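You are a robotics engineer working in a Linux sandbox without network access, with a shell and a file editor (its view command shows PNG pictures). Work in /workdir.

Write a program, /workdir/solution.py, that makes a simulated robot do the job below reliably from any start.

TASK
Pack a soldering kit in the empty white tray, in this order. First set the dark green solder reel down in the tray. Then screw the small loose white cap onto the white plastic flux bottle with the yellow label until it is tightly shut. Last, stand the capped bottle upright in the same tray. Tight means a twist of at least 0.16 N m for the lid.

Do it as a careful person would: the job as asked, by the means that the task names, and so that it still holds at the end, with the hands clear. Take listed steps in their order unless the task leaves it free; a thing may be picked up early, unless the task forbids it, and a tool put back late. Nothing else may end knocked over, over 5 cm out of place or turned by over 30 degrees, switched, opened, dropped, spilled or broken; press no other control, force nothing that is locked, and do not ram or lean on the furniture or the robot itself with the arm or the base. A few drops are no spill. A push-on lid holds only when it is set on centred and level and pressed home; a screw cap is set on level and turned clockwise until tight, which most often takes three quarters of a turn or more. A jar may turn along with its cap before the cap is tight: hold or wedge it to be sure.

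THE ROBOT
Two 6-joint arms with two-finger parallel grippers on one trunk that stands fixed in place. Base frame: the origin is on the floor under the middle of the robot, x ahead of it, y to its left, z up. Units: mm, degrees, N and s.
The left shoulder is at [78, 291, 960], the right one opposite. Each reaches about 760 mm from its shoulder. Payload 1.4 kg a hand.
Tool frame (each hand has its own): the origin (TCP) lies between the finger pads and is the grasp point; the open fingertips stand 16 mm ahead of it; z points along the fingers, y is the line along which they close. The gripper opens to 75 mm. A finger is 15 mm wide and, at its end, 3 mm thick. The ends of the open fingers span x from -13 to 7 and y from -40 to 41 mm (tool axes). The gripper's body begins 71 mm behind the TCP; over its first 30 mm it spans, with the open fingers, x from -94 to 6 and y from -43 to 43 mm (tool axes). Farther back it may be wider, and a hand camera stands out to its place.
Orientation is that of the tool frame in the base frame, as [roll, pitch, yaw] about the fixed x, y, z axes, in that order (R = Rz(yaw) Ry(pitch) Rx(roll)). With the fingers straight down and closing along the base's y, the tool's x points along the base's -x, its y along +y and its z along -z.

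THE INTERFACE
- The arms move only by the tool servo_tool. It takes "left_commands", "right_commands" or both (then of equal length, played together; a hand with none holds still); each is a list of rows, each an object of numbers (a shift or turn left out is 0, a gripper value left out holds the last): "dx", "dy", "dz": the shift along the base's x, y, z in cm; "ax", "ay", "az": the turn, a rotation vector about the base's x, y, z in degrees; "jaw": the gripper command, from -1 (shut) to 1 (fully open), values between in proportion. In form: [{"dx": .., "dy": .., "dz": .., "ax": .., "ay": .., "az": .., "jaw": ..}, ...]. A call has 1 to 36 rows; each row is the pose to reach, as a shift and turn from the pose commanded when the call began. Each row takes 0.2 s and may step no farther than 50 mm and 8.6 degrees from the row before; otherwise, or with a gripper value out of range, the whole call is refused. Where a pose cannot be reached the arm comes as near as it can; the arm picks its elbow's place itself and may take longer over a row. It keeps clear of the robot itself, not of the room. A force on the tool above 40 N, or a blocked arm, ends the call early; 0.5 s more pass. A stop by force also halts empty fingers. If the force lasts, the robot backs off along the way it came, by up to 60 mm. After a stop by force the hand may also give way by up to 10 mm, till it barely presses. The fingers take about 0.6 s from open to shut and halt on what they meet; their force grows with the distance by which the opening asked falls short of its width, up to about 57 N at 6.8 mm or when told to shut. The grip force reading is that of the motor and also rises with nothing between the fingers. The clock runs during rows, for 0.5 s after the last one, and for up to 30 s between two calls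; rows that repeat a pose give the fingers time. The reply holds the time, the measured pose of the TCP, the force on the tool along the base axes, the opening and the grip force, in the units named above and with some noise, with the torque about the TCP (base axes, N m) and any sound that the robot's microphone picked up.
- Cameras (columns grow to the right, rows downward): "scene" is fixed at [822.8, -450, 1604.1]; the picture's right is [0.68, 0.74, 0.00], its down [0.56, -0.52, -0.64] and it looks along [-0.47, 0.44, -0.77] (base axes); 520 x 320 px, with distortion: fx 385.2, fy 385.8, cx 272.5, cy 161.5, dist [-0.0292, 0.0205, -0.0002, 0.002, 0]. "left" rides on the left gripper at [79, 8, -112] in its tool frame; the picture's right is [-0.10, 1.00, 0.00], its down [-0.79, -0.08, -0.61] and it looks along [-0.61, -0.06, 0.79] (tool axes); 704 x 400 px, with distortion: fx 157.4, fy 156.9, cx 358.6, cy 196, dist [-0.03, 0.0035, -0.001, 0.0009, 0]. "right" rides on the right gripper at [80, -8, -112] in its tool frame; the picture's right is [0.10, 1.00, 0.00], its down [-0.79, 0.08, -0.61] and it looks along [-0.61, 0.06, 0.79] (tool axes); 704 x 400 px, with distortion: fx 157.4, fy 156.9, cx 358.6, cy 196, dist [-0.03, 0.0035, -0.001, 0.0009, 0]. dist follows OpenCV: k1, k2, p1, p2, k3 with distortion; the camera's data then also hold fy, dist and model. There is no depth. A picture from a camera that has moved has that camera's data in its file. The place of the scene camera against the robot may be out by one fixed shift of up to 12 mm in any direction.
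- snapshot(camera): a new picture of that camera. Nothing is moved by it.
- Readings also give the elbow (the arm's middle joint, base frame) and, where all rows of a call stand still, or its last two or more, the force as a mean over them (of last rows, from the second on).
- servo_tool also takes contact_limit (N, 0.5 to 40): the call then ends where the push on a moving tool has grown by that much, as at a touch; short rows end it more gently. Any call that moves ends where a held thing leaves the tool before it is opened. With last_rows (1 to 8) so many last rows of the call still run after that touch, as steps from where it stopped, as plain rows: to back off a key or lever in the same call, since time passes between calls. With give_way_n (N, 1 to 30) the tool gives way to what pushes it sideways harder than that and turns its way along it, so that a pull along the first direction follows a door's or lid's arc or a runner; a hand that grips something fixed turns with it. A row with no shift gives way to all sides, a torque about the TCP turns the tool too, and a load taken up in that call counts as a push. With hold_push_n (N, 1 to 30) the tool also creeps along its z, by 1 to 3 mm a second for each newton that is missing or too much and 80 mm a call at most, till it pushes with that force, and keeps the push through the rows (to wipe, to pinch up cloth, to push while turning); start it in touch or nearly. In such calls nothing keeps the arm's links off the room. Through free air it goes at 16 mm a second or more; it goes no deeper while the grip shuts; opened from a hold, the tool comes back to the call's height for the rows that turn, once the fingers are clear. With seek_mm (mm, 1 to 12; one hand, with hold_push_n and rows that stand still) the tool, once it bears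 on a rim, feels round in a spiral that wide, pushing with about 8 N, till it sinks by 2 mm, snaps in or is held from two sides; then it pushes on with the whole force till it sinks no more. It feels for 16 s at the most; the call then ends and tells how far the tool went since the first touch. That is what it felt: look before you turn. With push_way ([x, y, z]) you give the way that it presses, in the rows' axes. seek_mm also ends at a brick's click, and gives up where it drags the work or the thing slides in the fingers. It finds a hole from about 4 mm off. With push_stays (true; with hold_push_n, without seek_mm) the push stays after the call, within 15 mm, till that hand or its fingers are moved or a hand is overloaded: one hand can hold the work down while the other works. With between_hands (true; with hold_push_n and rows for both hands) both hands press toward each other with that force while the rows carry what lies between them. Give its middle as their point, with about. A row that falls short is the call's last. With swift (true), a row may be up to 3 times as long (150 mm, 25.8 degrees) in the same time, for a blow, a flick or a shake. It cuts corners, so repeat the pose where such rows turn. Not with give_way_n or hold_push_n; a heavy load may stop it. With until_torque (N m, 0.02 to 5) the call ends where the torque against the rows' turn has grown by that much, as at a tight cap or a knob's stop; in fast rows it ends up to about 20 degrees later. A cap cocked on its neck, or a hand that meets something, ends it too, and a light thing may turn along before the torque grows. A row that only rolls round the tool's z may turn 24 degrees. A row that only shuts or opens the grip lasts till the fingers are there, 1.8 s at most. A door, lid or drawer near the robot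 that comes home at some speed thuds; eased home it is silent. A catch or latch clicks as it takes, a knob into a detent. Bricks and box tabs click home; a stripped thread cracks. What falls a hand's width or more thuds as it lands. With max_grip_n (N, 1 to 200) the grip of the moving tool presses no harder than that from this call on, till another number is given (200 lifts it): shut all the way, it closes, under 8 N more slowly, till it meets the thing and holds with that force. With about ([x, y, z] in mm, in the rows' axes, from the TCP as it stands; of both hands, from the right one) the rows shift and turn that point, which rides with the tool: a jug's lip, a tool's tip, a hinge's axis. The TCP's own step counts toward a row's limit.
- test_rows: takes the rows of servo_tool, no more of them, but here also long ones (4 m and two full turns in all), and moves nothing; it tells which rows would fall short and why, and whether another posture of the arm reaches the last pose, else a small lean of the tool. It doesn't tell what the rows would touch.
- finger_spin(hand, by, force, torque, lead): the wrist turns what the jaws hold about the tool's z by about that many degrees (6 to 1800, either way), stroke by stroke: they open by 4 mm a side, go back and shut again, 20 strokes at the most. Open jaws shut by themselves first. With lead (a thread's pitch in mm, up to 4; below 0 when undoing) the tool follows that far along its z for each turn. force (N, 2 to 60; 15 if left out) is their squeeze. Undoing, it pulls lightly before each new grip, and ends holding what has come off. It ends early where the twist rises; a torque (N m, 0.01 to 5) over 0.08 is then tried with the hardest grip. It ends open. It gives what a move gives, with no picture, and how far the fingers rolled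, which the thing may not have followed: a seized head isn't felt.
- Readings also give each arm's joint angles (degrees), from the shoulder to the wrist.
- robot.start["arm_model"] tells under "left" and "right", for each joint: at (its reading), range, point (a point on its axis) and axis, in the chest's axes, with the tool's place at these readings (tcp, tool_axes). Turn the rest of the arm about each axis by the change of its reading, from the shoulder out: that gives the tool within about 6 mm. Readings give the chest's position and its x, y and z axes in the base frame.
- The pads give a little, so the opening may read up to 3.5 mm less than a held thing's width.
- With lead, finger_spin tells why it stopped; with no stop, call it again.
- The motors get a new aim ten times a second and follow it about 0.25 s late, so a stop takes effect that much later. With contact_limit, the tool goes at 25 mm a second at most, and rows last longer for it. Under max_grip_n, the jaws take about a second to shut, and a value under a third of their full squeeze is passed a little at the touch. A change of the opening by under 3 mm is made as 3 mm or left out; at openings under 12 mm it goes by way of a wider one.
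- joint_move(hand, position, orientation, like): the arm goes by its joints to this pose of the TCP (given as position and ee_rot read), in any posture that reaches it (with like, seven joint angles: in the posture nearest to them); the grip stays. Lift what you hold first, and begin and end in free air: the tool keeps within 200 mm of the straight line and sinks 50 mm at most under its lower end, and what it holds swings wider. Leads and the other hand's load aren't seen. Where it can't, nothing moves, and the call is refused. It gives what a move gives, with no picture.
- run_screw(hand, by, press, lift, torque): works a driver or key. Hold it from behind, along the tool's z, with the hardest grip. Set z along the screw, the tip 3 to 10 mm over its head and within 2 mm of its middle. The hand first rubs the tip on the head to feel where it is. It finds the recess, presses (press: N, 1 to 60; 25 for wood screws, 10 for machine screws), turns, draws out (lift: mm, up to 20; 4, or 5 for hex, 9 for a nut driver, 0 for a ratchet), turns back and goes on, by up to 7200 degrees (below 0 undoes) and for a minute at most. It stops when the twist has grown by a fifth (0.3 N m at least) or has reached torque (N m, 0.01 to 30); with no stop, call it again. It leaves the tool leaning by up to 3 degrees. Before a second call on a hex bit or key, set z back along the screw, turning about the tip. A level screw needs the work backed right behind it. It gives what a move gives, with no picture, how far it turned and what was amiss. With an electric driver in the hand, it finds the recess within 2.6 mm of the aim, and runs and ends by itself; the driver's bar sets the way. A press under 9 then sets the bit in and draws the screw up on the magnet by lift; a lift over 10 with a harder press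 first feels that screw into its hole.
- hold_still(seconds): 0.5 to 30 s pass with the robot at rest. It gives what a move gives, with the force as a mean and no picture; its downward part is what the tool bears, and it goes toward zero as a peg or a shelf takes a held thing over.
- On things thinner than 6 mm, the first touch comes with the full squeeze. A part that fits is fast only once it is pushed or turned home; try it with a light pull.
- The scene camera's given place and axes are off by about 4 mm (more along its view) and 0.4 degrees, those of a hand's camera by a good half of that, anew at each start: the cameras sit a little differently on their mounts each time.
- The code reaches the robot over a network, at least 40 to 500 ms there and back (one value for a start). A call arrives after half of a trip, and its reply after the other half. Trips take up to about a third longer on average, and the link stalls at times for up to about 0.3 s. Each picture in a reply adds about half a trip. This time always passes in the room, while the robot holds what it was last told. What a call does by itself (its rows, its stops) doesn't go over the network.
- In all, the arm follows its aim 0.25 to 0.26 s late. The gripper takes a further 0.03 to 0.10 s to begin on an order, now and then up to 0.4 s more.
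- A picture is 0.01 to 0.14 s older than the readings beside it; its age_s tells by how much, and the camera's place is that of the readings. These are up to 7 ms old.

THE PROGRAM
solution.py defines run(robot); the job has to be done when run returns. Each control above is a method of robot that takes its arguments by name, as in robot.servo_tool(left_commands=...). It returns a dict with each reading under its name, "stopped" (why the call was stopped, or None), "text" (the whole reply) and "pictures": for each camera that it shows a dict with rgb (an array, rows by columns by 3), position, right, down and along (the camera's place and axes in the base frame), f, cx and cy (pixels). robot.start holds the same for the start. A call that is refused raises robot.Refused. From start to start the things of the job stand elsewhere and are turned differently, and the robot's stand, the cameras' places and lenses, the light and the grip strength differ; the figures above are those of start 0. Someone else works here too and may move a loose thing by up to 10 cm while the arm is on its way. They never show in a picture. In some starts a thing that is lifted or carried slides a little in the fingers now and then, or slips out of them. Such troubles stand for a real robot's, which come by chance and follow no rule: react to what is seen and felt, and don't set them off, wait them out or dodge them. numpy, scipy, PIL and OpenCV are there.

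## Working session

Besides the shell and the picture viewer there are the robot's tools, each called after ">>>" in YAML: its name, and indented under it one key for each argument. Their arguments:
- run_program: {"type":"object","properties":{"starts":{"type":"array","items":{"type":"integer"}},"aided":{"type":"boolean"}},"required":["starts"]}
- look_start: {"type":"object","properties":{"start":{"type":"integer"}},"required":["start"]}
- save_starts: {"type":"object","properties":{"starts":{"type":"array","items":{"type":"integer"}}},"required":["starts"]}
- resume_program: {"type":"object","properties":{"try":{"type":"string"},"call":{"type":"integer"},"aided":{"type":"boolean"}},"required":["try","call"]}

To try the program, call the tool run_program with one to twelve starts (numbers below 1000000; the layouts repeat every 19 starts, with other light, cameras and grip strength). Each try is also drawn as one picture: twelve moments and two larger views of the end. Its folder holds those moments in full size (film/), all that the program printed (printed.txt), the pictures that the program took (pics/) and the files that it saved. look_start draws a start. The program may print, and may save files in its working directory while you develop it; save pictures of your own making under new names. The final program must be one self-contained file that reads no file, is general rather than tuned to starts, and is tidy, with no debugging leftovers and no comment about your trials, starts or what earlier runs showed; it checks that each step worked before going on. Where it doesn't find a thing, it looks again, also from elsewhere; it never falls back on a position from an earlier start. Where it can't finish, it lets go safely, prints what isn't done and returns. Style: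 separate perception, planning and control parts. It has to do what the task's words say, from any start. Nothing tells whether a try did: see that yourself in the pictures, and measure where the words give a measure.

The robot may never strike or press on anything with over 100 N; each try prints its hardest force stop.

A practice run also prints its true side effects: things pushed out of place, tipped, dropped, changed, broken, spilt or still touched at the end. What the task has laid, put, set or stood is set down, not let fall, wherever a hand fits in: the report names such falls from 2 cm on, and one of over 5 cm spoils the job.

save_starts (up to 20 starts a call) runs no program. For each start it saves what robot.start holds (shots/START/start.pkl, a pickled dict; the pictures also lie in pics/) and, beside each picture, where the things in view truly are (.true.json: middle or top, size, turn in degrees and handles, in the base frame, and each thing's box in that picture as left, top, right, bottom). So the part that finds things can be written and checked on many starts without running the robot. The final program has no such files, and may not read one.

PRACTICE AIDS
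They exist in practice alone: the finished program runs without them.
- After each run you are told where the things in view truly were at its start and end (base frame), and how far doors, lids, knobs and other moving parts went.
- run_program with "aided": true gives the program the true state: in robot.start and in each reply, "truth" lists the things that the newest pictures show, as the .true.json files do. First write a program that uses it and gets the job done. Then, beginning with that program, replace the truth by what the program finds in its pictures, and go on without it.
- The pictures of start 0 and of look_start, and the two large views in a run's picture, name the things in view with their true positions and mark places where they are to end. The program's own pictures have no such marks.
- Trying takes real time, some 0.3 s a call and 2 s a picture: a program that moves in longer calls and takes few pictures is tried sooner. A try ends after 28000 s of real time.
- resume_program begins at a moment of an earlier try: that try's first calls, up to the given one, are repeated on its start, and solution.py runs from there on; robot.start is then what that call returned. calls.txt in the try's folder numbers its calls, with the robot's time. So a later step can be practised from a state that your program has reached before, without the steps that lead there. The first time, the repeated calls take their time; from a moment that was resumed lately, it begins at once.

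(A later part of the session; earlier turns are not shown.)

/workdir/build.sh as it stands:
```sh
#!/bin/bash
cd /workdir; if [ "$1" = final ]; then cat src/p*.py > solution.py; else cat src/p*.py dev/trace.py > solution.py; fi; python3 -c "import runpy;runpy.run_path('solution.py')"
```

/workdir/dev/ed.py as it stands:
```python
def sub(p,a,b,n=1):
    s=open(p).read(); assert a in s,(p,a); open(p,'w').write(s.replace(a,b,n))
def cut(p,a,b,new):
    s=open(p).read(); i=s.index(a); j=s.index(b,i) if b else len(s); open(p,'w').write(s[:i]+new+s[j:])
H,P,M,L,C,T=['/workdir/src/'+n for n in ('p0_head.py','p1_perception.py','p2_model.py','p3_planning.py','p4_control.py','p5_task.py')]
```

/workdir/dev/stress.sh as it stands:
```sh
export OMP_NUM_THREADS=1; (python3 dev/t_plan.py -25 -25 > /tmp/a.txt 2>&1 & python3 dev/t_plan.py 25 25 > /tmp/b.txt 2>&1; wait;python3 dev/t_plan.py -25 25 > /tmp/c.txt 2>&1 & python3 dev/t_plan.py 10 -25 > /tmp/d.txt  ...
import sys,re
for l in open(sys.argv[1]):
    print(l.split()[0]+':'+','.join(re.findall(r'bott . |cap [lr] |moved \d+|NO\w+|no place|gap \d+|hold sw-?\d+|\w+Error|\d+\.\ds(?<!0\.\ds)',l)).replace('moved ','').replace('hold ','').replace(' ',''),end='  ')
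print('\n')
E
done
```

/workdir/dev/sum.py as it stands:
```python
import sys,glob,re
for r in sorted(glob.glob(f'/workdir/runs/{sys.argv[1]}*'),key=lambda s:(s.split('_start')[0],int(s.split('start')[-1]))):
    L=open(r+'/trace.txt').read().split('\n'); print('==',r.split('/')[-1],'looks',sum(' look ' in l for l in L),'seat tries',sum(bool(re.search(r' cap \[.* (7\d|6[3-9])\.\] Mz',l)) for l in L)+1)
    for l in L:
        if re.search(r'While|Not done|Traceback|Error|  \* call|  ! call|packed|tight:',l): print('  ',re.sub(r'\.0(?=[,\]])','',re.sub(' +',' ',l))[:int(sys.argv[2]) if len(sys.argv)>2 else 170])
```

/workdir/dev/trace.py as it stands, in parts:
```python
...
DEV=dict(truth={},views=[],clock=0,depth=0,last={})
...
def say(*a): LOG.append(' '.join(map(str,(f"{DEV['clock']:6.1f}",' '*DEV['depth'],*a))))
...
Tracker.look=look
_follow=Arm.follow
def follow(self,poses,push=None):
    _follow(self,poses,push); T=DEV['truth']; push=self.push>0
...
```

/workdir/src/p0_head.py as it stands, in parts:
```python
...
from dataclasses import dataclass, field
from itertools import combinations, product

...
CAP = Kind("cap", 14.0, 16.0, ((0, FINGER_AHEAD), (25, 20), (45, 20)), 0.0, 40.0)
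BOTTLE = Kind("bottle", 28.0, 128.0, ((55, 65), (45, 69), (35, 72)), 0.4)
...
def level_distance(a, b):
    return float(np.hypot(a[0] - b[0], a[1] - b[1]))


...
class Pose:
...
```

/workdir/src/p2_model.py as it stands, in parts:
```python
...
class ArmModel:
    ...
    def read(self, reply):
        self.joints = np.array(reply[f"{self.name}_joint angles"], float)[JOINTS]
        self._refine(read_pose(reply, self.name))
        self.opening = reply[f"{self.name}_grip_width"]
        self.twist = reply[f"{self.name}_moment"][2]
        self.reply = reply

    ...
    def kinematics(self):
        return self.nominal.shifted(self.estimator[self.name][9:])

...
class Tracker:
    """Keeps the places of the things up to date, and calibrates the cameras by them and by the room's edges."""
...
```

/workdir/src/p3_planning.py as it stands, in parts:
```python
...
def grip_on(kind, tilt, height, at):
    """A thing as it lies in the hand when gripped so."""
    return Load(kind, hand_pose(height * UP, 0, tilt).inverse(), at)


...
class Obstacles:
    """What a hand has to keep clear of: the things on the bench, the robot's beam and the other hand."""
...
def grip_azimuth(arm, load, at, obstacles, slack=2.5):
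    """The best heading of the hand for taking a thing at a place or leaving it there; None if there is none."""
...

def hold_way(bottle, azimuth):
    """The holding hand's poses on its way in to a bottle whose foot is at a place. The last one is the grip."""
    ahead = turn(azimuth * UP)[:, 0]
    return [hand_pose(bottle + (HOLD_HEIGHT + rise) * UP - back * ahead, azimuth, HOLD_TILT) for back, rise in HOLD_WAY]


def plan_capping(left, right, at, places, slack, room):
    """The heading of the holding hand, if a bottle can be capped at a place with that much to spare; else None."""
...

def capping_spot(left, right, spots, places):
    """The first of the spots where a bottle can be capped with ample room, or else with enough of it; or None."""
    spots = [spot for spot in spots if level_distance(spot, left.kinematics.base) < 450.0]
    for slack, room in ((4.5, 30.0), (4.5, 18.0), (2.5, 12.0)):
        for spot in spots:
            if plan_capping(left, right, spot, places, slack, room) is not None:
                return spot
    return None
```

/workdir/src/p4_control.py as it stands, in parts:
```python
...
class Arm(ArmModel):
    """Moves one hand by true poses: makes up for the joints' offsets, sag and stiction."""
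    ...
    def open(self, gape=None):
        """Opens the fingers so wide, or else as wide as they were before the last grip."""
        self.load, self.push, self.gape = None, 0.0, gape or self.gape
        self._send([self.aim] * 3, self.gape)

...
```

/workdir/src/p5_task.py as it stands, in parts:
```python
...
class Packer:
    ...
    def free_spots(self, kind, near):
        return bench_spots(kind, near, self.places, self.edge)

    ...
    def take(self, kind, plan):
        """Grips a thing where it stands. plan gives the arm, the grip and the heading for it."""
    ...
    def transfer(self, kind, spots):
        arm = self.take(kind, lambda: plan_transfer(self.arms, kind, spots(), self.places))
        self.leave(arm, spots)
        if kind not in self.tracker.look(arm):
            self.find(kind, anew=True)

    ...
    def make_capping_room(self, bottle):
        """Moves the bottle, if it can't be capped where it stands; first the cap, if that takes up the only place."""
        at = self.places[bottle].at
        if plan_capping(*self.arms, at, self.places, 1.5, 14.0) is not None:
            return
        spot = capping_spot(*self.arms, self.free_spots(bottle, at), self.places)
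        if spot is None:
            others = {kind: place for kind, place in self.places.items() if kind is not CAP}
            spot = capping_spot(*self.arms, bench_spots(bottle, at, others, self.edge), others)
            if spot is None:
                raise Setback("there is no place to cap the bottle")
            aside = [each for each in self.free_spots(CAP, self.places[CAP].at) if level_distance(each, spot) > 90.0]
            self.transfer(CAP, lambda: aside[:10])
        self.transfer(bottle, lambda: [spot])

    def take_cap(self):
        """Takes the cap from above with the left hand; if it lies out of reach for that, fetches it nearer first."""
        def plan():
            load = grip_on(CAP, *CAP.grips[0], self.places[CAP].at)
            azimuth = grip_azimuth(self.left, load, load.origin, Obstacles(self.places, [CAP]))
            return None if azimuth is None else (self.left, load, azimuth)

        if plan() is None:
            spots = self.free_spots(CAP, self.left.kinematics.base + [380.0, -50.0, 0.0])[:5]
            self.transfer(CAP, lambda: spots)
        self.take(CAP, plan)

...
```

```bash
cd /workdir && cat > /tmp/e.py <<'E'
exec(open('/workdir/dev/ed.py').read())
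sub(L,'''def hold_way(bottle, azimuth):''','''def cap_grip(left, at, places):
    """The arm, the grip and the heading for taking the cap from straight above; None if that can't be done there."""
    load = grip_on(CAP, *CAP.grips[0], at)
    azimuth = grip_azimuth(left, load, at, Obstacles(places, [CAP]))
    return None if azimuth is None else (left, load, azimuth)


def handy_cap_spots(left, spots, places):
    """The first few of the spots from which the cap can be taken for screwing it on."""
    return list(islice((spot for spot in spots if cap_grip(left, spot, places)), 10))


def hold_way(bottle, azimuth):''')
sub(H,'combinations, product','combinations, islice, product')
sub(T,'''            aside = [each for each in self.free_spots(CAP, self.places[CAP].at) if level_distance(each, spot) > 90.0]
            self.transfer(CAP, lambda: aside[:10])
''','''            aside = [each for each in self.free_spots(CAP, self.places[CAP].at) if level_distance(each, spot) > 90.0]
            aside = handy_cap_spots(self.left, aside, {**self.places, bottle: Pose(spot)})
            self.transfer(CAP, lambda: aside)
''')
cut(T,'''        def plan():
            load = grip_on(CAP, *CAP.grips[0]''','''        self.take(CAP, plan)''','''        def plan():
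            return cap_grip(self.left, self.places[CAP].at, self.places)

        if plan() is None:
            spots = handy_cap_spots(self.left, self.free_spots(CAP, self.left.kinematics.base + [350.0, -50.0, 0.0]), self.places)
            self.transfer(CAP, lambda: spots)
''')
E
python3 /tmp/e.py && ./build.sh && time bash dev/stress.sh
```

```text
0:gap50,sw0  1:gap64,sw0  2:capl,85,bottl,76,gap56,sw0  3:bottl,53,gap60,sw0  4:bottl,31,gap50,sw0  5:bottl,16,gap44,sw0  6:bottl,32,gap68,sw0  7:bottl,124,gap45,sw0  8:bottl,35,gap45,sw0  9:bottl,66,gap83,sw0,capl,116  10:gap56,sw0  11:bottl,77,gap32,sw-12  12:bottl,60,gap28,sw-24  13:bottl,93,gap73,sw0  14:bottl,34,gap48,sw0  15:bottl,193,gap56,sw0  16:gap50,sw0  17:bottl,136,gap94,sw0  18:bottl,35,gap19,sw0  

0:gap50,sw0  1:gap64,sw0  2:gap56,sw-12  3:gap50,sw0  4:gap50,sw0  5:gap32,sw0  6:gap56,sw0  7:gap53,sw-36,capl,35  8:gap20,sw-12  9:gap56,sw0  10:gap56,sw0  11:gap28,sw-24  12:gap50,1.9s,sw-48  13:gap53,sw-12  14:gap43,sw0  15:bottl,60,gap30,sw-24  16:gap50,sw0  17:bottl,59,gap33,sw0  18:gap45,sw-24  

0:gap50,sw0  1:gap64,sw0  2:capl,85,bottl,76,gap56,sw0  3:bottl,53,gap60,sw0  4:bottl,31,gap50,sw0  5:bottl,17,gap34,sw0  6:bottl,32,gap68,sw0  7:bottl,124,gap45,sw0  8:bottl,49,gap58,sw0  9:bottl,66,gap83,sw0,capl,116  10:gap56,sw0  11:bottl,77,gap32,sw-12  12:bottl,165,gap32,sw0  13:bottl,93,gap73,sw0  14:bottl,34,gap48,sw0  15:bottl,193,gap56,sw0  16:gap50,sw0  17:bottl,136,gap94,sw0  18:bottl,211,gap90,sw0  

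0:gap50,sw0  1:gap64,sw0  2:gap56,sw-12  3:bottl,10,gap50,sw0  4:gap50,sw0  5:gap32,sw0  6:gap56,sw0  7:gap53,sw-36,capl,31  8:gap52,sw0  9:bottl,16,gap58,sw0  10:gap56,sw0  11:gap28,sw-24  12:bottl,11,gap50,2.3s,sw-48  13:gap53,sw-12  14:gap43,sw0  15:bottl,60,gap30,sw-24  16:gap50,sw0  17:bottl,81,gap37,sw0  18:gap45,sw-24  

real	0m31.085s
user	0m52.038s
sys	0m0.805s
```

```bash
cd /workdir && cat > /tmp/e.py <<'E'
exec(open('/workdir/dev/ed.py').read())
sub('/workdir/dev/trace.py','''_follow=Arm.follow
''','''_miss=Tracker.cap_miss
def cap_miss(self,arm):
    r=_miss(self,arm); T=DEV['truth']
    say('   miss',len(DEV['views'])-1,r,'true',np.subtract(T['flux bottle']['centre'],T['lid']['centre']) if 'lid' in T else None,'tilt',T.get('flux bottle',{}).get('tilt')); return r
Tracker.cap_miss=cap_miss
_follow=Arm.follow
''')
E
python3 /tmp/e.py && ./build.sh
```

```text
(no output)
```

>>> run_program:
  starts: [7,12,18,15,9,21,35,32]
  aided: true

```text
start 7: the program ran to its end; ended at 559 s after 279 calls; force stops 0; side effects: none; picture: runs/027_start7/film.png
truly, at the start (base frame, mm): solder reel middle [359.0, -295.0, 772.0], turned 176.0 degrees; parts tray middle [394.0, -55.0, 765.0], turned 0.0 degrees; flux bottle middle [488.0, 184.0, 814.0], turned -68.0 degrees; lid middle [416.0, 220.0, 758.0], turned -90.0 degrees
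truly, at the end (base frame, mm): solder reel middle [392.0, -108.0, 776.0], turned -115.0 degrees; parts tray middle [394.0, -55.0, 765.0], turned 0.0 degrees; flux bottle middle [397.0, -16.0, 818.0], turned -107.0 degrees; lid middle [397.0, -16.0, 877.0], turned -56.0 degrees; test button middle [655.0, -410.0, 794.0], slid to -0.0 (shut 0.0, open 3.0); inspect button middle [672.0, 440.0, 808.0], slid to -0.0 (shut 0.0, open 3.0)
truly, parts that move: inspect button slides from 0 (shut) to 3 (open) mm: -0 at the start, -0 to -0 on the way, -0 at the end; read code button slides from 0 (shut) to 3 (open) mm: -0 at the start, -0 to -0 on the way, -0 at the end; calibrate button slides from 0 (shut) to 3 (open) mm: -0 at the start, -0 to -0 on the way, -0 at the end; tester hood turns from 0 (shut) to 92 (open) degrees: -0 at the start, -0 to -0 on the way, -0 at the end; test button slides from 0 (shut) to 3 (open) mm: -0 at the start, -0 to -0 on the way, -0 at the end; tool drawer slides from 0 (shut) to 380 (open) mm: 0 at the start, 0 to 0 on the way, 0 at the end; spares drawer slides from 0 (shut) to 380 (open) mm: 0 at the start, 0 to 0 on the way, 0 at the end; stock cupboard door turns from 0 (shut) to 110 (open) degrees: 0 at the start, 0 to 0 on the way, 0 at the end
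While trying to screw the cap tightly onto the bottle: there is no room for the holding hand.
The cap is tight: both hands felt at least 0.43 N m.
The kit is packed.

start 12: the program ran to its end; ended at 293 s after 172 calls; force stops 0; side effects: none; picture: runs/027_start12/film.png
truly, at the start (base frame, mm): solder reel middle [511.0, -243.0, 772.0], turned 41.0 degrees; parts tray middle [466.0, 17.0, 765.0], turned -179.0 degrees; flux bottle middle [502.0, 196.0, 814.0], turned 130.0 degrees; lid middle [419.0, 270.0, 758.0], turned -90.0 degrees; calibration plate middle [644.0, 95.0, 757.0], turned -86.0 degrees
truly, at the end (base frame, mm): solder reel middle [465.0, -36.0, 776.0], turned 86.0 degrees; parts tray middle [466.0, 17.0, 765.0], turned -179.0 degrees; flux bottle middle [465.0, 58.0, 818.0], turned 106.0 degrees; lid middle [465.0, 58.0, 877.0], turned -26.0 degrees
truly, parts that move: inspect button slides from 0 (shut) to 3 (open) mm: -0 at the start, -0 to -0 on the way, -0 at the end; tester hood turns from 0 (shut) to 92 (open) degrees: -0 at the start, -0 to -0 on the way, -0 at the end; test button slides from 0 (shut) to 3 (open) mm: -0 at the start, -0 to -0 on the way, -0 at the end; tool drawer slides from 0 (shut) to 380 (open) mm: 0 at the start, 0 to 0 on the way, 0 at the end; spares drawer slides from 0 (shut) to 380 (open) mm: 0 at the start, 0 to 0 on the way, 0 at the end; read code button slides from 0 (shut) to 3 (open) mm: -0 at the start, -0 to -0 on the way, -0 at the end; stock cupboard door turns from 0 (shut) to 110 (open) degrees: 0 at the start, 0 to 0 on the way, 0 at the end
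The cap is tight: both hands felt at least 0.50 N m.
The kit is packed.

start 18: the program ran to its end; ended at 304 s after 178 calls; force stops 0; side effects: none; picture: runs/027_start18/film.png
truly, at the start (base frame, mm): solder reel middle [542.0, -199.0, 772.0], turned 134.0 degrees; parts tray middle [499.0, -60.0, 765.0], turned -90.0 degrees; flux bottle middle [472.0, 140.0, 814.0], turned -119.0 degrees; lid middle [469.0, 270.0, 758.0], turned -90.0 degrees
truly, at the end (base frame, mm): solder reel middle [546.0, -58.0, 776.0], turned 109.0 degrees; parts tray middle [499.0, -60.0, 765.0], turned -90.0 degrees; flux bottle middle [458.0, -41.0, 818.0], turned -146.0 degrees; lid middle [458.0, -41.0, 877.0], turned 1.0 degrees
truly, parts that move: tester hood turns from 0 (shut) to 92 (open) degrees: -0 at the start, -0 to -0 on the way, -0 at the end; test button slides from 0 (shut) to 3 (open) mm: -0 at the start, -0 to -0 on the way, -0 at the end; tool drawer slides from 0 (shut) to 380 (open) mm: 0 at the start, 0 to 0 on the way, 0 at the end; spares drawer slides from 0 (shut) to 380 (open) mm: 0 at the start, 0 to 0 on the way, 0 at the end; inspect button slides from 0 (shut) to 3 (open) mm: -0 at the start, -0 to -0 on the way, -0 at the end; read code button slides from 0 (shut) to 3 (open) mm: -0 at the start, -0 to -0 on the way, -0 at the end; stock cupboard door turns from 0 (shut) to 110 (open) degrees: 0 at the start, 0 to 0 on the way, 0 at the end
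The cap is tight: both hands felt at least 0.38 N m.
The kit is packed.

start 15: the program ran to its end; ended at 297 s after 169 calls; force stops 0; side effects: none; picture: runs/027_start15/film.png
truly, at the start (base frame, mm): solder reel middle [384.0, -204.0, 772.0], turned 51.0 degrees; parts tray middle [430.0, -38.0, 765.0], turned 86.0 degrees; flux bottle middle [402.0, 142.0, 814.0], turned 150.0 degrees; lid middle [415.0, 270.0, 758.0], turned -90.0 degrees; test button middle [655.0, -360.0, 794.0], slid to -0.0 (shut 0.0, open 3.0); calibration plate middle [640.0, 95.0, 757.0], turned -86.0 degrees; power board middle [690.0, 232.0, 781.0], turned -90.0 degrees; power board middle [690.0, 305.0, 781.0], turned -92.0 degrees
truly, at the end (base frame, mm): solder reel middle [474.0, -41.0, 776.0], turned 106.0 degrees; parts tray middle [430.0, -38.0, 765.0], turned 86.0 degrees; flux bottle middle [390.0, -22.0, 818.0], turned 124.0 degrees; lid middle [390.0, -22.0, 877.0], turned -22.0 degrees; test button middle [655.0, -360.0, 794.0], slid to -0.0 (shut 0.0, open 3.0)
truly, parts that move: test button slides from 0 (shut) to 3 (open) mm: -0 at the start, -0 to -0 on the way, -0 at the end; inspect button slides from 0 (shut) to 3 (open) mm: -0 at the start, -0 to -0 on the way, -0 at the end; read code button slides from 0 (shut) to 3 (open) mm: -0 at the start, -0 to -0 on the way, -0 at the end; calibrate button slides from 0 (shut) to 3 (open) mm: -0 at the start, -0 to -0 on the way, -0 at the end; tester hood turns from 0 (shut) to 92 (open) degrees: -0 at the start, -0 to -0 on the way, -0 at the end; tool drawer slides from 0 (shut) to 380 (open) mm: 0 at the start, 0 to 0 on the way, 0 at the end; spares drawer slides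 from 0 (shut) to 380 (open) mm: 0 at the start, 0 to 0 on the way, 0 at the end
The cap is tight: both hands felt at least 0.50 N m.
The kit is packed.

start 9: the program ran to its end; ended at 329 s after 185 calls; force stops 0; side effects: none; picture: runs/027_start9/film.png
truly, at the start (base frame, mm): solder reel middle [675.0, -319.0, 772.0], turned 104.0 degrees; parts tray middle [521.0, -131.0, 765.0], turned -142.0 degrees; flux bottle middle [489.0, 124.0, 814.0], turned 175.0 degrees; lid middle [570.0, 270.0, 758.0], turned -90.0 degrees
truly, at the end (base frame, mm): solder reel middle [548.0, -169.0, 776.0], turned 101.0 degrees; parts tray middle [521.0, -131.0, 765.0], turned -142.0 degrees; flux bottle middle [504.0, -86.0, 818.0], turned 146.0 degrees; lid middle [504.0, -86.0, 877.0], turned -63.0 degrees
truly, parts that move: tester hood turns from 0 (shut) to 92 (open) degrees: -0 at the start, -0 to -0 on the way, -0 at the end; test button slides from 0 (shut) to 3 (open) mm: -0 at the start, -0 to -0 on the way, -0 at the end; tool drawer slides from 0 (shut) to 380 (open) mm: 0 at the start, 0 to 0 on the way, 0 at the end; spares drawer slides from 0 (shut) to 380 (open) mm: 0 at the start, 0 to 0 on the way, 0 at the end; inspect button slides from 0 (shut) to 3 (open) mm: -0 at the start, -0 to -0 on the way, -0 at the end; read code button slides from 0 (shut) to 3 (open) mm: -0 at the start, -0 to -0 on the way, -0 at the end; calibrate button slides from 0 (shut) to 3 (open) mm: -0 at the start, -0 to -0 on the way, -0 at the end
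The cap is tight: both hands felt at least 0.48 N m.
The kit is packed.

start 21: the program ran to its end; ended at 327 s after 177 calls; force stops 0; side effects: none; picture: runs/027_start21/film.png
truly, at the start (base frame, mm): solder reel middle [503.0, -334.0, 772.0], turned -52.0 degrees; parts tray middle [509.0, -69.0, 765.0], turned -87.0 degrees; flux bottle middle [491.0, 200.0, 814.0], turned 155.0 degrees; lid middle [468.0, 270.0, 758.0], turned -90.0 degrees; calibration plate middle [693.0, 95.0, 757.0], turned -86.0 degrees
truly, at the end (base frame, mm): solder reel middle [454.0, -70.0, 776.0], turned -44.0 degrees; parts tray middle [509.0, -69.0, 765.0], turned -87.0 degrees; flux bottle middle [552.0, -85.0, 818.0], turned 107.0 degrees; lid middle [552.0, -85.0, 877.0], turned -35.0 degrees
truly, parts that move: tester hood turns from 0 (shut) to 92 (open) degrees: -0 at the start, -0 to -0 on the way, -0 at the end; test button slides from 0 (shut) to 3 (open) mm: -0 at the start, -0 to -0 on the way, -0 at the end; tool drawer slides from 0 (shut) to 380 (open) mm: 0 at the start, 0 to 0 on the way, 0 at the end; spares drawer slides from 0 (shut) to 380 (open) mm: 0 at the start, 0 to 0 on the way, 0 at the end; stock cupboard door turns from 0 (shut) to 110 (open) degrees: 0 at the start, 0 to 0 on the way, 0 at the end; inspect button slides from 0 (shut) to 3 (open) mm: -0 at the start, -0 to -0 on the way, -0 at the end
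While trying to set the reel down in the tray: the right arm was stopped: stopped in row 5 (right hand): the held thing left the tool; the commanded pose is now
The cap is tight: both hands felt at least 0.46 N m.
The kit is packed.

start 35: the program ran to its end; ended at 245 s after 142 calls; force stops 0; side effects: none; picture: runs/027_start35/film.png
truly, at the start (base frame, mm): solder reel middle [407.0, -318.0, 772.0], turned 102.0 degrees; parts tray middle [512.0, -88.0, 765.0], turned 176.0 degrees; flux bottle middle [415.0, 81.0, 814.0], turned -135.0 degrees; lid middle [456.0, 220.0, 758.0], turned -90.0 degrees
truly, at the end (base frame, mm): solder reel middle [506.0, -139.0, 776.0], turned 144.0 degrees; parts tray middle [512.0, -88.0, 765.0], turned 176.0 degrees; flux bottle middle [498.0, -46.0, 818.0], turned -148.0 degrees; lid middle [498.0, -46.0, 877.0], turned 52.0 degrees
truly, parts that move: inspect button slides from 0 (shut) to 3 (open) mm: -0 at the start, -0 to -0 on the way, -0 at the end; read code button slides from 0 (shut) to 3 (open) mm: -0 at the start, -0 to -0 on the way, -0 at the end; tester hood turns from 0 (shut) to 92 (open) degrees: -0 at the start, -0 to -0 on the way, -0 at the end; test button slides from 0 (shut) to 3 (open) mm: -0 at the start, -0 to -0 on the way, -0 at the end; tool drawer slides from 0 (shut) to 380 (open) mm: 0 at the start, 0 to 0 on the way, 0 at the end; spares drawer slides from 0 (shut) to 380 (open) mm: 0 at the start, 0 to 0 on the way, 0 at the end; calibrate button slides from 0 (shut) to 3 (open) mm: -0 at the start, -0 to -0 on the way, -0 at the end; stock cupboard door turns from 0 (shut) to 110 (open) degrees: 0 at the start, 0 to 0 on the way, 0 at the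 end
The cap is tight: both hands felt at least 0.47 N m.
The kit is packed.

start 32: the program ran to its end; ended at 345 s after 186 calls; force stops 0; side effects: none; picture: runs/027_start32/film.png
truly, at the start (base frame, mm): solder reel middle [387.0, -293.0, 772.0], turned 91.0 degrees; parts tray middle [420.0, -118.0, 765.0], turned -58.0 degrees; flux bottle middle [480.0, 130.0, 814.0], turned 147.0 degrees; lid middle [394.0, 170.0, 758.0], turned -90.0 degrees; calibration plate middle [619.0, -5.0, 757.0], turned -86.0 degrees; power board middle [669.0, 132.0, 781.0], turned -90.0 degrees; power board middle [669.0, 205.0, 781.0], turned -92.0 degrees; board tray middle [669.0, 205.0, 761.0], turned -90.0 degrees; plug-in relay middle [687.0, 194.0, 771.0], turned -92.0 degrees; power board middle [669.0, 278.0, 781.0], turned -89.0 degrees; test button middle [655.0, -460.0, 794.0], slid to -0.0 (shut 0.0, open 3.0)
truly, at the end (base frame, mm): solder reel middle [377.0, -145.0, 776.0], turned 114.0 degrees; parts tray middle [420.0, -118.0, 765.0], turned -58.0 degrees; flux bottle middle [444.0, -85.0, 818.0], turned -5.0 degrees; lid middle [444.0, -85.0, 877.0], turned -149.0 degrees; tester hood middle [673.0, -315.0, 837.0], turned to -0.0 degrees (shut 0.0, open 92.0); test button middle [655.0, -460.0, 794.0], slid to -0.0 (shut 0.0, open 3.0); inspect button middle [672.0, 390.0, 808.0], slid to -0.0 (shut 0.0, open 3.0)
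truly, parts that move: test button slides from 0 (shut) to 3 (open) mm: -0 at the start, -0 to -0 on the way, -0 at the end; inspect button slides from 0 (shut) to 3 (open) mm: -0 at the start, -0 to -0 on the way, -0 at the end; read code button slides from 0 (shut) to 3 (open) mm: -0 at the start, -0 to -0 on the way, -0 at the end; calibrate button slides from 0 (shut) to 3 (open) mm: -0 at the start, -0 to -0 on the way, -0 at the end; blue bar lamp switch turns from -35 (shut) to 35 (open) degrees: 35 at the start, 35 to 35 on the way, 35 at the end; tester hood turns from 0 (shut) to 92 (open) degrees: -0 at the start, -0 to -0 on the way, -0 at the end; tool drawer slides from 0 (shut) to 380 (open) mm: 0 at the start, 0 to 0 on the way, 0 at the end; spares drawer slides from 0 (shut) to 380 (open) mm: 0 at the start, 0 to 0 on the way, 0 at the end
While trying to set the reel down in the tray: the reel is no longer where it was.
The cap is tight: both hands felt at least 0.54 N m.
The kit is packed.
```

```bash
cd /workdir && python3 dev/sum.py 027 150 && grep -E "miss|press_cap" runs/027_start*/trace.txt | sed 's/runs.027_//; s/.trace.txt//; s/  */ /g' | cut -c1-130
```

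```text
== 027_start7 looks 59 seat tries 2
    192.0 * call 101 lid [494, 184, 874] tilt 0 yaw 13.0
    259.6 * call 134 lid [499, 185, 874] tilt 1 yaw -4.0
    279.6 * call 142 lid [501, 182, 874] tilt 0 yaw -123.0
    334.3 * call 171 lid [506, 184, 874] tilt 0 yaw 108.0
   While trying to screw the cap tightly onto the bottle: there is no room for the holding hand.
    428.8 * call 218 lid [488, 187, 874] tilt 0 yaw -13.0
   The cap is tight: both hands felt at least 0.43 N m.
   The kit is packed.
== 027_start9 looks 44 seat tries 10
    224.4 * call 124 lid [470, 137, 874] tilt 1 yaw -3.0
    270.1 * call 151 lid [466, 141, 873] tilt 0 yaw -43.0
   The cap is tight: both hands felt at least 0.48 N m.
   The kit is packed.
== 027_start12 looks 44 seat tries 9
   The cap is tight: both hands felt at least 0.50 N m.
   The kit is packed.
== 027_start15 looks 45 seat tries 5
    29.9 * call 14 solder reel [432, -279, 772] tilt 0 yaw 58.0
   The cap is tight: both hands felt at least 0.50 N m.
   The kit is packed.
== 027_start18 looks 44 seat tries 8
    177.8 * call 107 lid [446, 186, 875] tilt 0 yaw -177.0
    206.3 * call 120 lid [449, 182, 874] tilt 1 yaw 63.0
    250.5 * call 146 lid [446, 186, 873] tilt 0 yaw 25.0
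   The cap is tight: both hands felt at least 0.38 N m.
    276.1 * call 158 flux bottle [446, 187, 814] tilt 0 yaw -122.0
   The kit is packed.
== 027_start21 looks 44 seat tries 9
    51.7 ! call 30 ['stopped in row 5 (right hand): the held thing left the tool; the commanded pose is now the measured one']
   While trying to set the reel down in the tray: the right arm was stopped: stopped in row 5 (right hand): the held thing left the tool; the commanded p
    97.9 * call 61 solder reel [454, -70, 776] tilt 0 yaw -44.0
    175.1 * call 99 flux bottle [495, 197, 814] tilt 1 yaw 155.0
   The cap is tight: both hands felt at least 0.46 N m.
    314.0 * call 172 flux bottle [552, -85, 818] tilt 0 yaw 107.0
    314.0 * call 172 lid [552, -85, 877] tilt 0 yaw -35.0
   The kit is packed.
== 027_start32 looks 43 seat tries 2
    30.9 * call 14 solder reel [479, -261, 772] tilt 0 yaw 93.0
   While trying to set the reel down in the tray: the reel is no longer where it was.
    145.9 * call 81 lid [482, 127, 875] tilt 1 yaw 153.0
   The cap is tight: both hands felt at least 0.54 N m.
   The kit is packed.
== 027_start35 looks 37 seat tries 6
   The cap is tight: both hands felt at least 0.47 N m.
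   The kit is packed.
start12: 130.6 miss 31 [ 0.3 -1.8 -0. ] true [ 0. 0. -72.] tilt 2
start12: 135.9 miss 32 [-2.1 0.2 -0. ] true [ -2. 0. -72.] tilt 0
start12: 141.2 miss 33 [-1. 0.6 -0. ] true [ -1. 1. -72.] tilt 0
start12: 141.2 press_cap 872.0 [89]
start12: 148.4 miss 34 [-0.5 1.1 -0. ] true [ -1. 1. -72.] tilt 0
start12: 148.4 press_cap 872.0 [92]
start12: 155.5 press_cap 872.0 [94]
start15: 143.7 miss 32 [-0.9 -1. -0. ] true [ 0. -1. -72.] tilt 0
start15: 143.7 press_cap 872.0 [89]
start15: 151.2 press_cap 872.0 [91]
start18: 141.9 miss 31 [ 1.1 1.1 -0. ] true [ 1. 3. -72.] tilt 0
start18: 147.4 miss 32 [ 0.8 1. -0. ] true [ 1. 1. -72.] tilt 0
start18: 147.4 press_cap 872.0 [95]
start18: 154.5 miss 33 [ 2.1 -1.4 -0. ] true [ 0. 0. -72.] tilt 1
start18: 159.8 miss 34 [ 0.6 1.8 -0. ] true [ 1. 2. -72.] tilt 0
start18: 165.2 press_cap 872.0 [101]
start21: 145.7 miss 31 [-0.5 1.7 0. ] true [ 0. 2. -72.] tilt 0
start21: 151.4 miss 32 [1.1 1.1 0. ] true [ 1. 1. -72.] tilt 0
start21: 157.3 miss 33 [ 1. 0.8 -0. ] true [ 0. 1. -72.] tilt 1
start21: 157.3 press_cap 872.0 [92]
start21: 165.1 miss 34 [1.1 0.6 0. ] true [ 1. 0. -72.] tilt 0
start21: 165.1 press_cap 872.0 [95]
start21: 172.6 miss 35 [ 1.2 0.3 -0. ] true [ 0. 1. -72.] tilt 2
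start21: 172.6 press_cap 872.0 [98]
start32: 124.1 press_cap 872.0 [71]
start35: 93.9 miss 24 [1. 0.8 0. ] true [ 1. 2. -72.] tilt 0
start35: 93.9 press_cap 872.0 [60]
start35: 101.1 miss 25 [ 1.8 0.5 -0. ] true [ 2. 1. -72.] tilt 1
start35: 106.6 press_cap 872.0 [64]
start7: 154.3 press_cap 872.0 [86]
start9: 151.4 miss 31 [ 1. 0.9 -0. ] true [ 1. 2. -72.] tilt 0
start9: 151.4 press_cap 872.0 [92]
start9: 158.6 miss 32 [ 1.1 1. -0. ] true [ 1. 1. -72.] tilt 0
start9: 158.6 press_cap 872.0 [95]
start9: 165.8 miss 33 [-0. 0.9 0. ] true [ 0. 1. -72.] tilt 0
start9: 165.8 press_cap 872.0 [98]
start9: 173.1 miss 34 [ 0.8 0.5 -0. ] true [ 0. 1. -72.] tilt 1
start9: 173.1 press_cap 872.0 [101]
start9: 180.4 press_cap 872.0 [103]
```

```bash
cd /workdir && grep -vE "^\s*[0-9.]+\s+(cap \[|look|#)" runs/027_start7/trace.txt | sed 's/  */ /g' | cut -c1-140 | sed -n 1,200p | tail -120
```

```text
 9.1 travel left [ 270. 380. 1000.] [4]
 12.1 travel right [ 400. -200. 970.] [6]
 16.6 travel right [ 350. -350. 960.] [8]
 21.0 travel right [ 270. -380. 1000.] [10]
 24.1 pack reel [12]
 24.1 transfer reel [12]
 24.1 take reel [12]
 26.3 travel right [ 360.7 -297.2 824. ] [13]
 44.3 close_on reel [24]
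 46.0 width 61.3 sag [ 0.1 0. 0. -0.3 0.1 0. ]
 46.0 leave right [25]
 60.1 set_down right [ 396. -101.6 754. ] 70.53989420079618 [35]
 69.8 cap_bottle [41]
 69.8 make_capping_room bottle [41]
 69.8 take_cap [41]
 69.8 transfer cap [41]
 69.8 take cap [41]
 69.8 travel right [ 270. -380. 1000.] [41]
 77.1 travel left [416.8 219.3 796. ] [43]
 92.1 close_on cap [52]
 94.2 width 26.3 sag [ 0.1 0. -0. -0.4 0.1 0. ]
 94.2 leave left [53]
 103.5 set_down left [414. 250. 750.] -8.053067581552163 [61]
 113.0 take cap [67]
 115.2 travel left [415.9 250.5 796. ] [68]
 130.8 close_on cap [76]
 132.8 width 26.3 sag [ 0.1 0. -0. -0.4 0. 0. ]
 132.8 bring_cap [77]
 137.1 travel left [488.6 184.2 914. ] [81]
 148.2 seat_cap 69.74197809851613 [84]
 154.3 press_cap 872.0 [86]
 156.4 screw [88]
 166.6 release_cap [91]
 169.1 grip_cap 69.77354080489042 [92]
 178.6 close_on cap [96]
 180.7 width 26.6 sag [ 0. 0. -0. -0.2 0.1 -0. ]
 180.7 screw [97]
 189.9 release_cap [100]
 192.0 * call 101 lid [494.0, 184.0, 874.0] tilt 0 yaw 13.0
 192.0 tighten [101]
 192.0 grip_cap 42.27358351695575 [101]
 200.2 close_on cap [105]
 202.2 width 26.3 sag [-0. 0. -0. -0.2 0.1 -0. ]
 202.2 raise_by_cap 12.273583516955753 [106]
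 203.7 travel right [382.4 160. 900. ] [107]
 230.2 close_on capped bottle [118]
 231.9 width 54.6 sag [-0. 0. 0. -0.1 -0.2 -0.1]
 231.9 twist [119]
 238.1 withdraw_holding_hand 12.273583516955753 [123]
 250.5 release_cap [129]
 252.4 grip_cap 70.07539856137078 [130]
 257.5 close_on cap [133]
 259.6 * call 134 lid [499.0, 185.0, 874.0] tilt 1 yaw -4.0
 259.6 width 26.6 sag [-0. 0. -0. -0.2 0.1 0.1]
 259.6 screw [134]
 268.7 release_cap [137]
 270.3 tighten [138]
 270.3 grip_cap 53.87690612069317 [138]
 277.5 close_on cap [141]
 279.6 * call 142 lid [501.0, 182.0, 874.0] tilt 0 yaw -123.0
 279.6 width 26.3 sag [-0. 0.1 -0.2 -0.1 0.1 0.1]
 279.6 raise_by_cap 23.87690612069317 [142]
 281.0 travel right [396.6 135.5 900. ] [143]
 295.1 close_on capped bottle [152]
 296.9 width 53.8 sag [-0. 0. -0.2 0.3 -0.2 -0.1]
 296.9 twist [153]
 301.6 withdraw_holding_hand 23.87690612069317 [156]
 314.4 release_cap [162]
 316.0 grip_cap 69.97026253010965 [163]
 320.7 close_on cap [166]
 322.8 width 26.3 sag [-0. 0.2 -0.2 -0.1 0.1 0.1]
 322.8 screw [167]
 331.8 release_cap [170]
 334.3 * call 171 lid [506.0, 184.0, 874.0] tilt 0 yaw 108.0
 334.3 tighten [171]
While trying to screw the cap tightly onto the bottle: there is no room for the holding hand.
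 334.3 recover [171]
 339.8 travel left [ 270. 380. 1000.] [176]
 347.8 travel right [ 270. -380. 1000.] [177]
 357.6 cap_bottle [180]
 357.6 make_capping_room capped bottle [180]
 357.6 transfer capped bottle [180]
 357.6 take capped bottle [180]
 360.3 travel left [506.7 185. 913. ] [181]
 377.0 close_on capped bottle [190]
 378.6 width 54.6 sag [ 0.1 0.1 -0. -0.4 0.1 0.1]
 378.6 leave left [191]
 387.8 set_down left [484. 190. 750.] -14.553207687432037 [199]
 397.6 grip_cap 70.48497377981938 [205]
 401.2 travel left [486.2 189.7 913. ] [206]
 415.7 close_on cap [213]
 418.0 width 26.6 sag [ 0.1 0.2 -0.3 0. 0.1 0.1]
 418.0 screw [214]
 427.1 release_cap [217]
 428.8 * call 218 lid [488.0, 187.0, 874.0] tilt 0 yaw -13.0
 428.8 tighten [218]
 428.8 grip_cap 42.83843354683882 [218]
 435.4 close_on cap [221]
 437.5 width 26.3 sag [ 0. 0.2 -0.3 0. 0.1 0.1]
 437.5 raise_by_cap 12.838433546838822 [222]
 439.0 travel right [376.8 162.6 900. ] [223]
 462.4 close_on capped bottle [232]
 464.1 width 54.9 sag [-0. 0.1 -0.3 0.3 -0.2 -0.1]
 464.1 twist [233]
 470.4 withdraw_holding_hand 12.838433546838822 [237]
 482.9 release_cap [243]
The cap is tight: both hands felt at least 0.43 N m.
 486.6 pack capped bottle [245]
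 486.6 transfer capped bottle [245]
 486.6 take capped bottle [245]
 486.6 travel right [ 270. -380. 1000.] [245]
 500.9 travel left [486.2 189.6 913. ] [248]
 523.1 close_on capped bottle [259]
 524.8 width 54.3 sag [ 0. 0.2 -0.3 -0.1 0.1 0.1]
 524.8 leave left [260]
 539.1 set_down left [394.4 -15.6 754. ] -43.341458591670325 [270]
 548.9 finish [276]
 548.9 travel left [ 270. 380. 1000.] [276]
The kit is packed.
 557.6 edge 316.0 offsets [ 0.5 -0. 0.4 0.2 1.6 0.7 3.4 -0.1 -4.2 0.4 0.6 2.4] [ 0.8 -0.1 -0. -0.2 1.3 1.9 -0.3 1.2 -0.1 -2.5 -1.4 -0.5] [-1
```

```bash
cd /workdir && awk '$1>148' runs/027_start7/trace.txt | grep -E "cap \[|screw|twist|look|\* call|press" | grep -v "look.*right" | sed 's/  */ /g; s/| load.*//' | cut -c1-150 | head -90
```

```text
 148.2 look 30 left cap[ 1. -0.8 1.7] bottle[ 1. -0.9 0. ] 
 154.3 cap [-1.1 -0.5 -1.9] az 70 rel 321.0 [ 1. 1. 65.] Mz -0.01 0.01
 154.3 press_cap 872.0 [86]
 156.4 cap [ 0.2 -0.8 5.4] az 70 rel 321.0 [ 0. 0. 62.] Mz -0.01 0.04
 156.4 look 31 left cap[ 0. -2.1 1.5] bottle[ 0.5 -1.9 0. ] 
 156.4 screw [88]
 159.0 cap [-1.4 0.6 1. ] az 70 rel 321.0 [ 0. 0. 62.] Mz 0.05 0.02
 164.9 cap [-1.3 1.9 0.8] az -50 rel 204.0 [ 0. 0. 61.] Mz 0.06 0.04
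 166.6 release_cap [91]
 174.3 look 32 left capped bottle[ 1. -0.4 0. ] 
 178.6 close_on cap [96]
 180.7 screw [97]
 182.2 cap [ 0.4 1. -2.5] az 70 rel 203.0 [ 1. -1. 62.] Mz -0.01 0.04
 188.2 cap [-2.2 0.3 -3.3] az -50 rel 91.0 [-1. 0. 60.] Mz 0.1 0.01
 189.9 release_cap [100]
 192.0 * call 101 lid [494.0, 184.0, 874.0] tilt 0 yaw 13.0
 196.1 look 33 left capped bottle[-0.2 0.2 0. ] 
 200.2 close_on cap [105]
 231.9 twist [119]
 233.6 cap [ 0.6 -0.9 -0.3] az 36 rel 84.0 [-1. 0. 60.] Mz 0.08 -0.11
 235.3 cap [ 0.4 -1.1 -0.6] az 30 rel 79.0 [-1. 0. 60.] Mz 0.08 -0.04
 237.0 cap [ 0.3 -0.6 -0.6] az 24 rel 73.0 [-1. 0. 60.] Mz 0.16 -0.11
 238.1 cap [ 0.1 -0.4 0.1] az 25 rel 73.0 [-1. 0. 60.] Mz 0.09 -0.04
 249.2 cap [-0.3 0.3 -1.9] az 25 rel 73.0 [-1. 0. 60.] Mz -0.02 0.06
 250.5 release_cap [129]
 254.9 look 36 left capped bottle[ 0.6 -0. 0. ] 
 257.5 close_on cap [133]
 259.6 * call 134 lid [499.0, 185.0, 874.0] tilt 1 yaw -4.0
 259.6 screw [134]
 261.1 cap [ 0.9 0.6 -1.6] az 71 rel 73.0 [ 1. 0. 60.] Mz -0.05 0.07
 266.9 cap [-4.2 -5.7 -0.6] az -49 rel 73.0 [ 0. 1. 60.] Mz 0.09 0.06
 268.7 release_cap [137]
 274.9 look 37 left capped bottle[0.8 0.7 0. ] 
 277.5 close_on cap [141]
 279.6 * call 142 lid [501.0, 182.0, 874.0] tilt 0 yaw -123.0
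 296.9 twist [153]
 298.8 cap [-0.4 -1.4 -0. ] az 49 rel 68.0 [-1. 0. 60.] Mz 0.19 -0.11
 300.5 cap [ 0.3 -1. -0.5] az 44 rel 63.0 [ 0. 0. 60.] Mz 0.27 -0.13
 301.6 cap [ 0.1 -0.4 0.1] az 44 rel 64.0 [ 0. 0. 60.] Mz 0.1 -0.07
 313.0 cap [ 0.1 0.1 -0.2] az 44 rel 64.0 [ 0. 0. 60.] Mz 0.0 0.08
 314.4 release_cap [162]
 318.0 look 40 left capped bottle[ 1. -0.2 0. ] 
 320.7 close_on cap [166]
 322.8 screw [167]
 324.3 cap [-0.9 1.8 -1.9] az 70 rel 63.0 [ 0. 1. 60.] Mz 0.06 0.07
 330.1 cap [ 0.2 2.2 -1. ] az -49 rel 63.0 [ 0. -1. 60.] Mz 0.14 0.05
 331.8 release_cap [170]
 334.3 * call 171 lid [506.0, 184.0, 874.0] tilt 0 yaw 108.0
While trying to screw the cap tightly onto the bottle: there is no room for the holding hand.
 339.8 look 41 scene capped bottle[1.2 1. 0. ] reel[1.2 0.1 0. ] tray[ 0.2 -0.3 0. ] 
 357.6 look 42 scene capped bottle[0.7 1. 0. ] reel[1.2 0.1 0. ] tray[ 0.2 -0.3 0. ] 
 365.0 look 43 left capped bottle[-0.1 -1.1 0. ] 
 369.3 look 44 left capped bottle[-0.3 -1.4 0. ] 
 374.2 look 45 left capped bottle[ 0. -1.3 0. ] 
 381.6 look 46 left capped bottle[ 1.6 -1. 0.3] 
 384.0 look 47 left capped bottle[ 0.3 1.3 -0.2] reel[ 2.5 -1.9 0. ] tray[ 0.1 -0.5 0. ] 
 387.8 look 48 left capped bottle[ 0.2 1.7 -0.3] reel[ 1.8 -1.3 0. ] tray[-0. -0.6 0. ] 
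 397.6 look 49 left capped bottle[0.2 1.7 0. ] 
 407.8 look 50 left capped bottle[0.8 0.6 0. ] 
 413.1 look 51 left capped bottle[ 0.8 -0.4 0. ] 
 415.7 close_on cap [213]
 418.0 screw [214]
 419.4 cap [-0.2 0.5 -2.3] az 70 rel 64.0 [ 0. -1. 60.] Mz 0.04 -0.03
 425.3 cap [-2.2 -1.4 -1.2] az -49 rel 63.0 [ 0. 0. 59.] Mz 0.13 0.02
 427.1 release_cap [217]
 428.8 * call 218 lid [488.0, 187.0, 874.0] tilt 0 yaw -13.0
 432.9 look 52 left capped bottle[-0.1 0.9 0. ] 
 435.4 close_on cap [221]
 464.1 twist [233]
 465.7 cap [-0.1 -1.2 -0.1] az 39 rel 60.0 [ 0. -1. 60.] Mz 0.31 -0.16
 467.4 cap [ 0.1 -1.1 -0.2] az 33 rel 54.0 [ 0. -1. 60.] Mz 0.32 -0.19
 469.1 cap [ 0.9 -3.5 0.2] az 29 rel 51.0 [ 0. -1. 59.] Mz 0.59 -0.46
 470.4 cap [ 0.1 -0.6 -0.2] az 29 rel 52.0 [ 0. -1. 60.] Mz 0.14 -0.22
 481.6 cap [-1.2 1. 0.2] az 29 rel 51.0 [ 0. 0. 60.] Mz -0.06 0.04
 482.9 release_cap [243]
 510.6 look 55 left capped bottle[1.1 1.4 0. ] reel[ 3.1 -0.3 0. ] 
 514.5 look 56 left capped bottle[0.7 0.5 0. ] reel[ 2.3 -0.8 0. ] 
 519.4 look 57 left capped bottle[0.5 0.3 0. ] reel[ 0.9 -1.5 0. ] tray[-0. -0.7 0. ] 
 527.7 look 58 left capped bottle[0.8 1.5 1.1] reel[ 1.7 -2.3 0. ] tray[-0.1 -0.8 0. ] 
 530.0 look 59 left capped bottle[0.9 2.2 1. ] reel[ 1.6 -1.4 0. ] tray[-0. -0.8 0. ] 
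 535.2 look 60 left capped bottle[-4. 0.3 2. ] reel[-2.1 -3. 0. ] tray[ 0.4 -0.6 0. ] 
 539.1 look 61 left capped bottle[-0.6 0.6 2.5] reel[ 1.6 -3.4 0. ] tray[ 0.3 -0.5 0. ] 
 548.9 look 62 left capped bottle[ 0. -0.6 0. ] reel[ 0.9 -2.5 0. ] 
 557.6 look 63 scene capped bottle[-0.2 -0.8 0. ] reel[ 1. -1.8 0. ] tray[ 0.3 -0.4 0. ] 
 557.6 look 64 scene capped bottle[-0.3 -0.8 0. ] reel[ 1. -1.8 0. ] tray[ 0.3 -0.4 0. ] 
```

```bash
cd /workdir && cat > /tmp/e.py <<'E'
exec(open('/workdir/dev/ed.py').read())
cut(T,'''        if plan_capping(*self.arms, at, self.places, 1.5, 14.0) is not None:''','''        if spot is None:
            others''','''        if plan_capping(*self.arms, at, self.places, 3.0, 14.0) is not None:
            return
        spot = capping_spot(*self.arms, [at] + self.free_spots(bottle, at), self.places)
''')
sub(T,'''        self.transfer(bottle, lambda: [spot])
''','''        if level_distance(spot, at) > 0.0:
            self.transfer(bottle, lambda: [spot])
''')
E
python3 /tmp/e.py && ./build.sh && OMP_NUM_THREADS=1 python3 dev/t_plan.py | cut -c1-200
```

```text
0 reel r t45 sw0/20 el130/94 | gap 50 in37 out34 0.1s hold sw0 el120 screw el[84, 68, 72] | cap sw0 el92 | capp l t55 sw0/0 el145/107 |
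1 reel r t45 sw0/0 el148/129 | gap 64 in40 out36 0.1s hold sw0 el116 screw el[96, 83, 86] | cap sw-20 el61 | capp l t55 sw0/20 el153/73 |
2 reel r t45 sw0/0 el127/122 | gap 56 in42 out38 0.1s hold sw-12 el86 screw el[69, 47, 52] | cap sw60 el87 | capp l t55 sw0/0 el135/88 |
3 reel r t45 sw0/0 el125/111 | bott l t55 sw0/0 el130/134 | moved 20 | gap 50 in33 out33 0.1s hold sw0 el103 screw el[67, 45, 50] | cap sw0 el92 | capp l t55 sw0/-20 el134/84 |
4 reel r t45 sw0/0 el116/103 | gap 50 in33 out33 0.1s hold sw0 el104 screw el[70, 49, 54] | cap sw100 el68 | capp l t55 sw0/-20 el136/99 |
5 reel r t45 sw0/60 el115/112 | gap 32 in36 out32 0.1s hold sw0 el130 screw el[75, 57, 61] | cap sw60 el97 | capp l t55 sw0/0 el139/99 |
6 reel r t45 sw0/-20 el102/113 | gap 56 in34 out34 0.1s hold sw0 el92 screw el[69, 49, 54] | cap sw40 el68 | capp l t55 sw0/0 el136/93 |
7 reel r t45 sw0/40 el162/131 | bott l t55 sw0/0 el135/139 | moved 76 | gap 45 in42 out39 0.1s hold sw-12 el68 screw el[76, 58, 62] | cap sw-100 el111 | capp l t55 sw0/0 el139/134 |
8 reel r t45 sw0/60 el137/89 | gap 52 in36 out31 0.1s hold sw0 el134 screw el[66, 42, 48] | cap sw0 el59 | capp l t55 sw0/0 el134/53 |
9 reel r t45 sw20/0 el65/108 | bott l t55 sw0/0 el130/135 | moved 22 | gap 61 in33 out33 0.0s hold sw0 el106 screw el[68, 46, 51] | cap sw100 el52 | capp l t55 sw0/0 el135/91 |
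10 reel r t45 sw0/40 el118/105 | gap 56 in40 out36 0.1s hold sw0 el120 screw el[94, 81, 84] | cap sw0 el65 | capp l t55 sw0/-40 el152/73 |
11 reel r t45 sw0/-20 el109/116 | bott l t55 sw0/0 el132/138 | moved 28 | gap 35 in54 out45 2.5s hold sw-36 el89 screw el[73, 54, 58] | cap sw40 el72 | capp l t55 sw0/0 el138/105 |
12 reel r t45 sw0/40 el124/104 | bott l t55 sw0/0 el132/138 | moved 24 | gap 31 in56 out56 0.4s hold sw-36 el71 screw el[73, 55, 59] | cap sw100 el112 | capp l t55 sw0/-20 el138/128 |
13 reel r t45 sw80/0 el119/149 | bott l t55 sw0/0 el133/135 | moved 12 | gap 55 in42 out37 0.1s hold sw-12 el108 screw el[69, 48, 53] | cap l t45 sw0/0 el148/150 | moved 81 | cap sw0 el100 | capp l t5
14 reel r t45 sw0/0 el105/125 | gap 43 in33 out33 0.1s hold sw0 el103 screw el[68, 47, 52] | cap sw20 el51 | capp l t55 sw0/0 el135/98 |
15 reel r t45 sw0/20 el153/111 | bott l t55 sw0/0 el151/144 | moved 60 | gap 30 in49 out49 0.2s hold sw-24 el96 screw el[83, 68, 71] | cap sw60 el104 | capp l t55 sw0/0 el144/130 |
16 reel r t45 sw0/40 el151/107 | gap 50 in37 out33 0.1s hold sw0 el130 screw el[79, 62, 66] | cap sw0 el81 | capp l t55 sw0/-40 el142/78 |
17 reel r t45 sw40/20 el100/98 | bott l t55 sw0/0 el120/134 | moved 89 | gap 40 in33 out33 0.0s hold sw0 el106 screw el[67, 45, 50] | cap sw60 el83 | capp l t55 sw0/0 el134/95 |
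18 reel r t45 sw60/-20 el88/120 | gap 45 in46 out46 0.1s hold sw-24 el101 screw el[69, 48, 53] | cap sw0 el78 | capp l t55 sw0/0 el135/92 |
```

```bash
cd /workdir && cat > /tmp/e.py <<'E'
exec(open('/workdir/dev/ed.py').read())
cut(L,'''def capping_spot(''','''# =====''','''def bars_cap(left, spot, places):
    """Whether a bottle on this spot would be what keeps the hand from taking the cap."""
    others = {kind: place for kind, place in places.items() if kind is not BOTTLE}
    return (CAP in places and cap_grip(left, places[CAP].at, others) is not None
            and cap_grip(left, places[CAP].at, {**others, BOTTLE: Pose(spot)}) is None)


def capping_spot(left, right, spots, places):
    """The first of the spots where a bottle can be capped with ample room, or else with enough of it; or None."""
    spots = [spot for spot in spots if level_distance(spot, left.kinematics.base) < 450.0]
    for slack, room in ((4.5, 30.0), (4.5, 18.0), (2.5, 12.0)):
        for spot in spots:
            if plan_capping(left, right, spot, places, slack, room) is not None and not bars_cap(left, spot, places):
                return spot
    return None


''')
E
python3 /tmp/e.py && tail -5 src/p3_planning.py && head -4 src/p4_control.py
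```

```text
Traceback (most recent call last):
  File "/tmp/e.py", line 2, in <module>
    cut(L,'''def capping_spot(''','''# =====''','''def bars_cap(left, spot, places):
    ~~~^^^^^^^^^^^^^^^^^^^^^^^^^^^^^^^^^^^^^^^^^^^^^^^^^^^^^^^^^^^^^^^^^^^^^^^^^^^^^
  File "<string>", line 4, in cut
ValueError: substring not found
```

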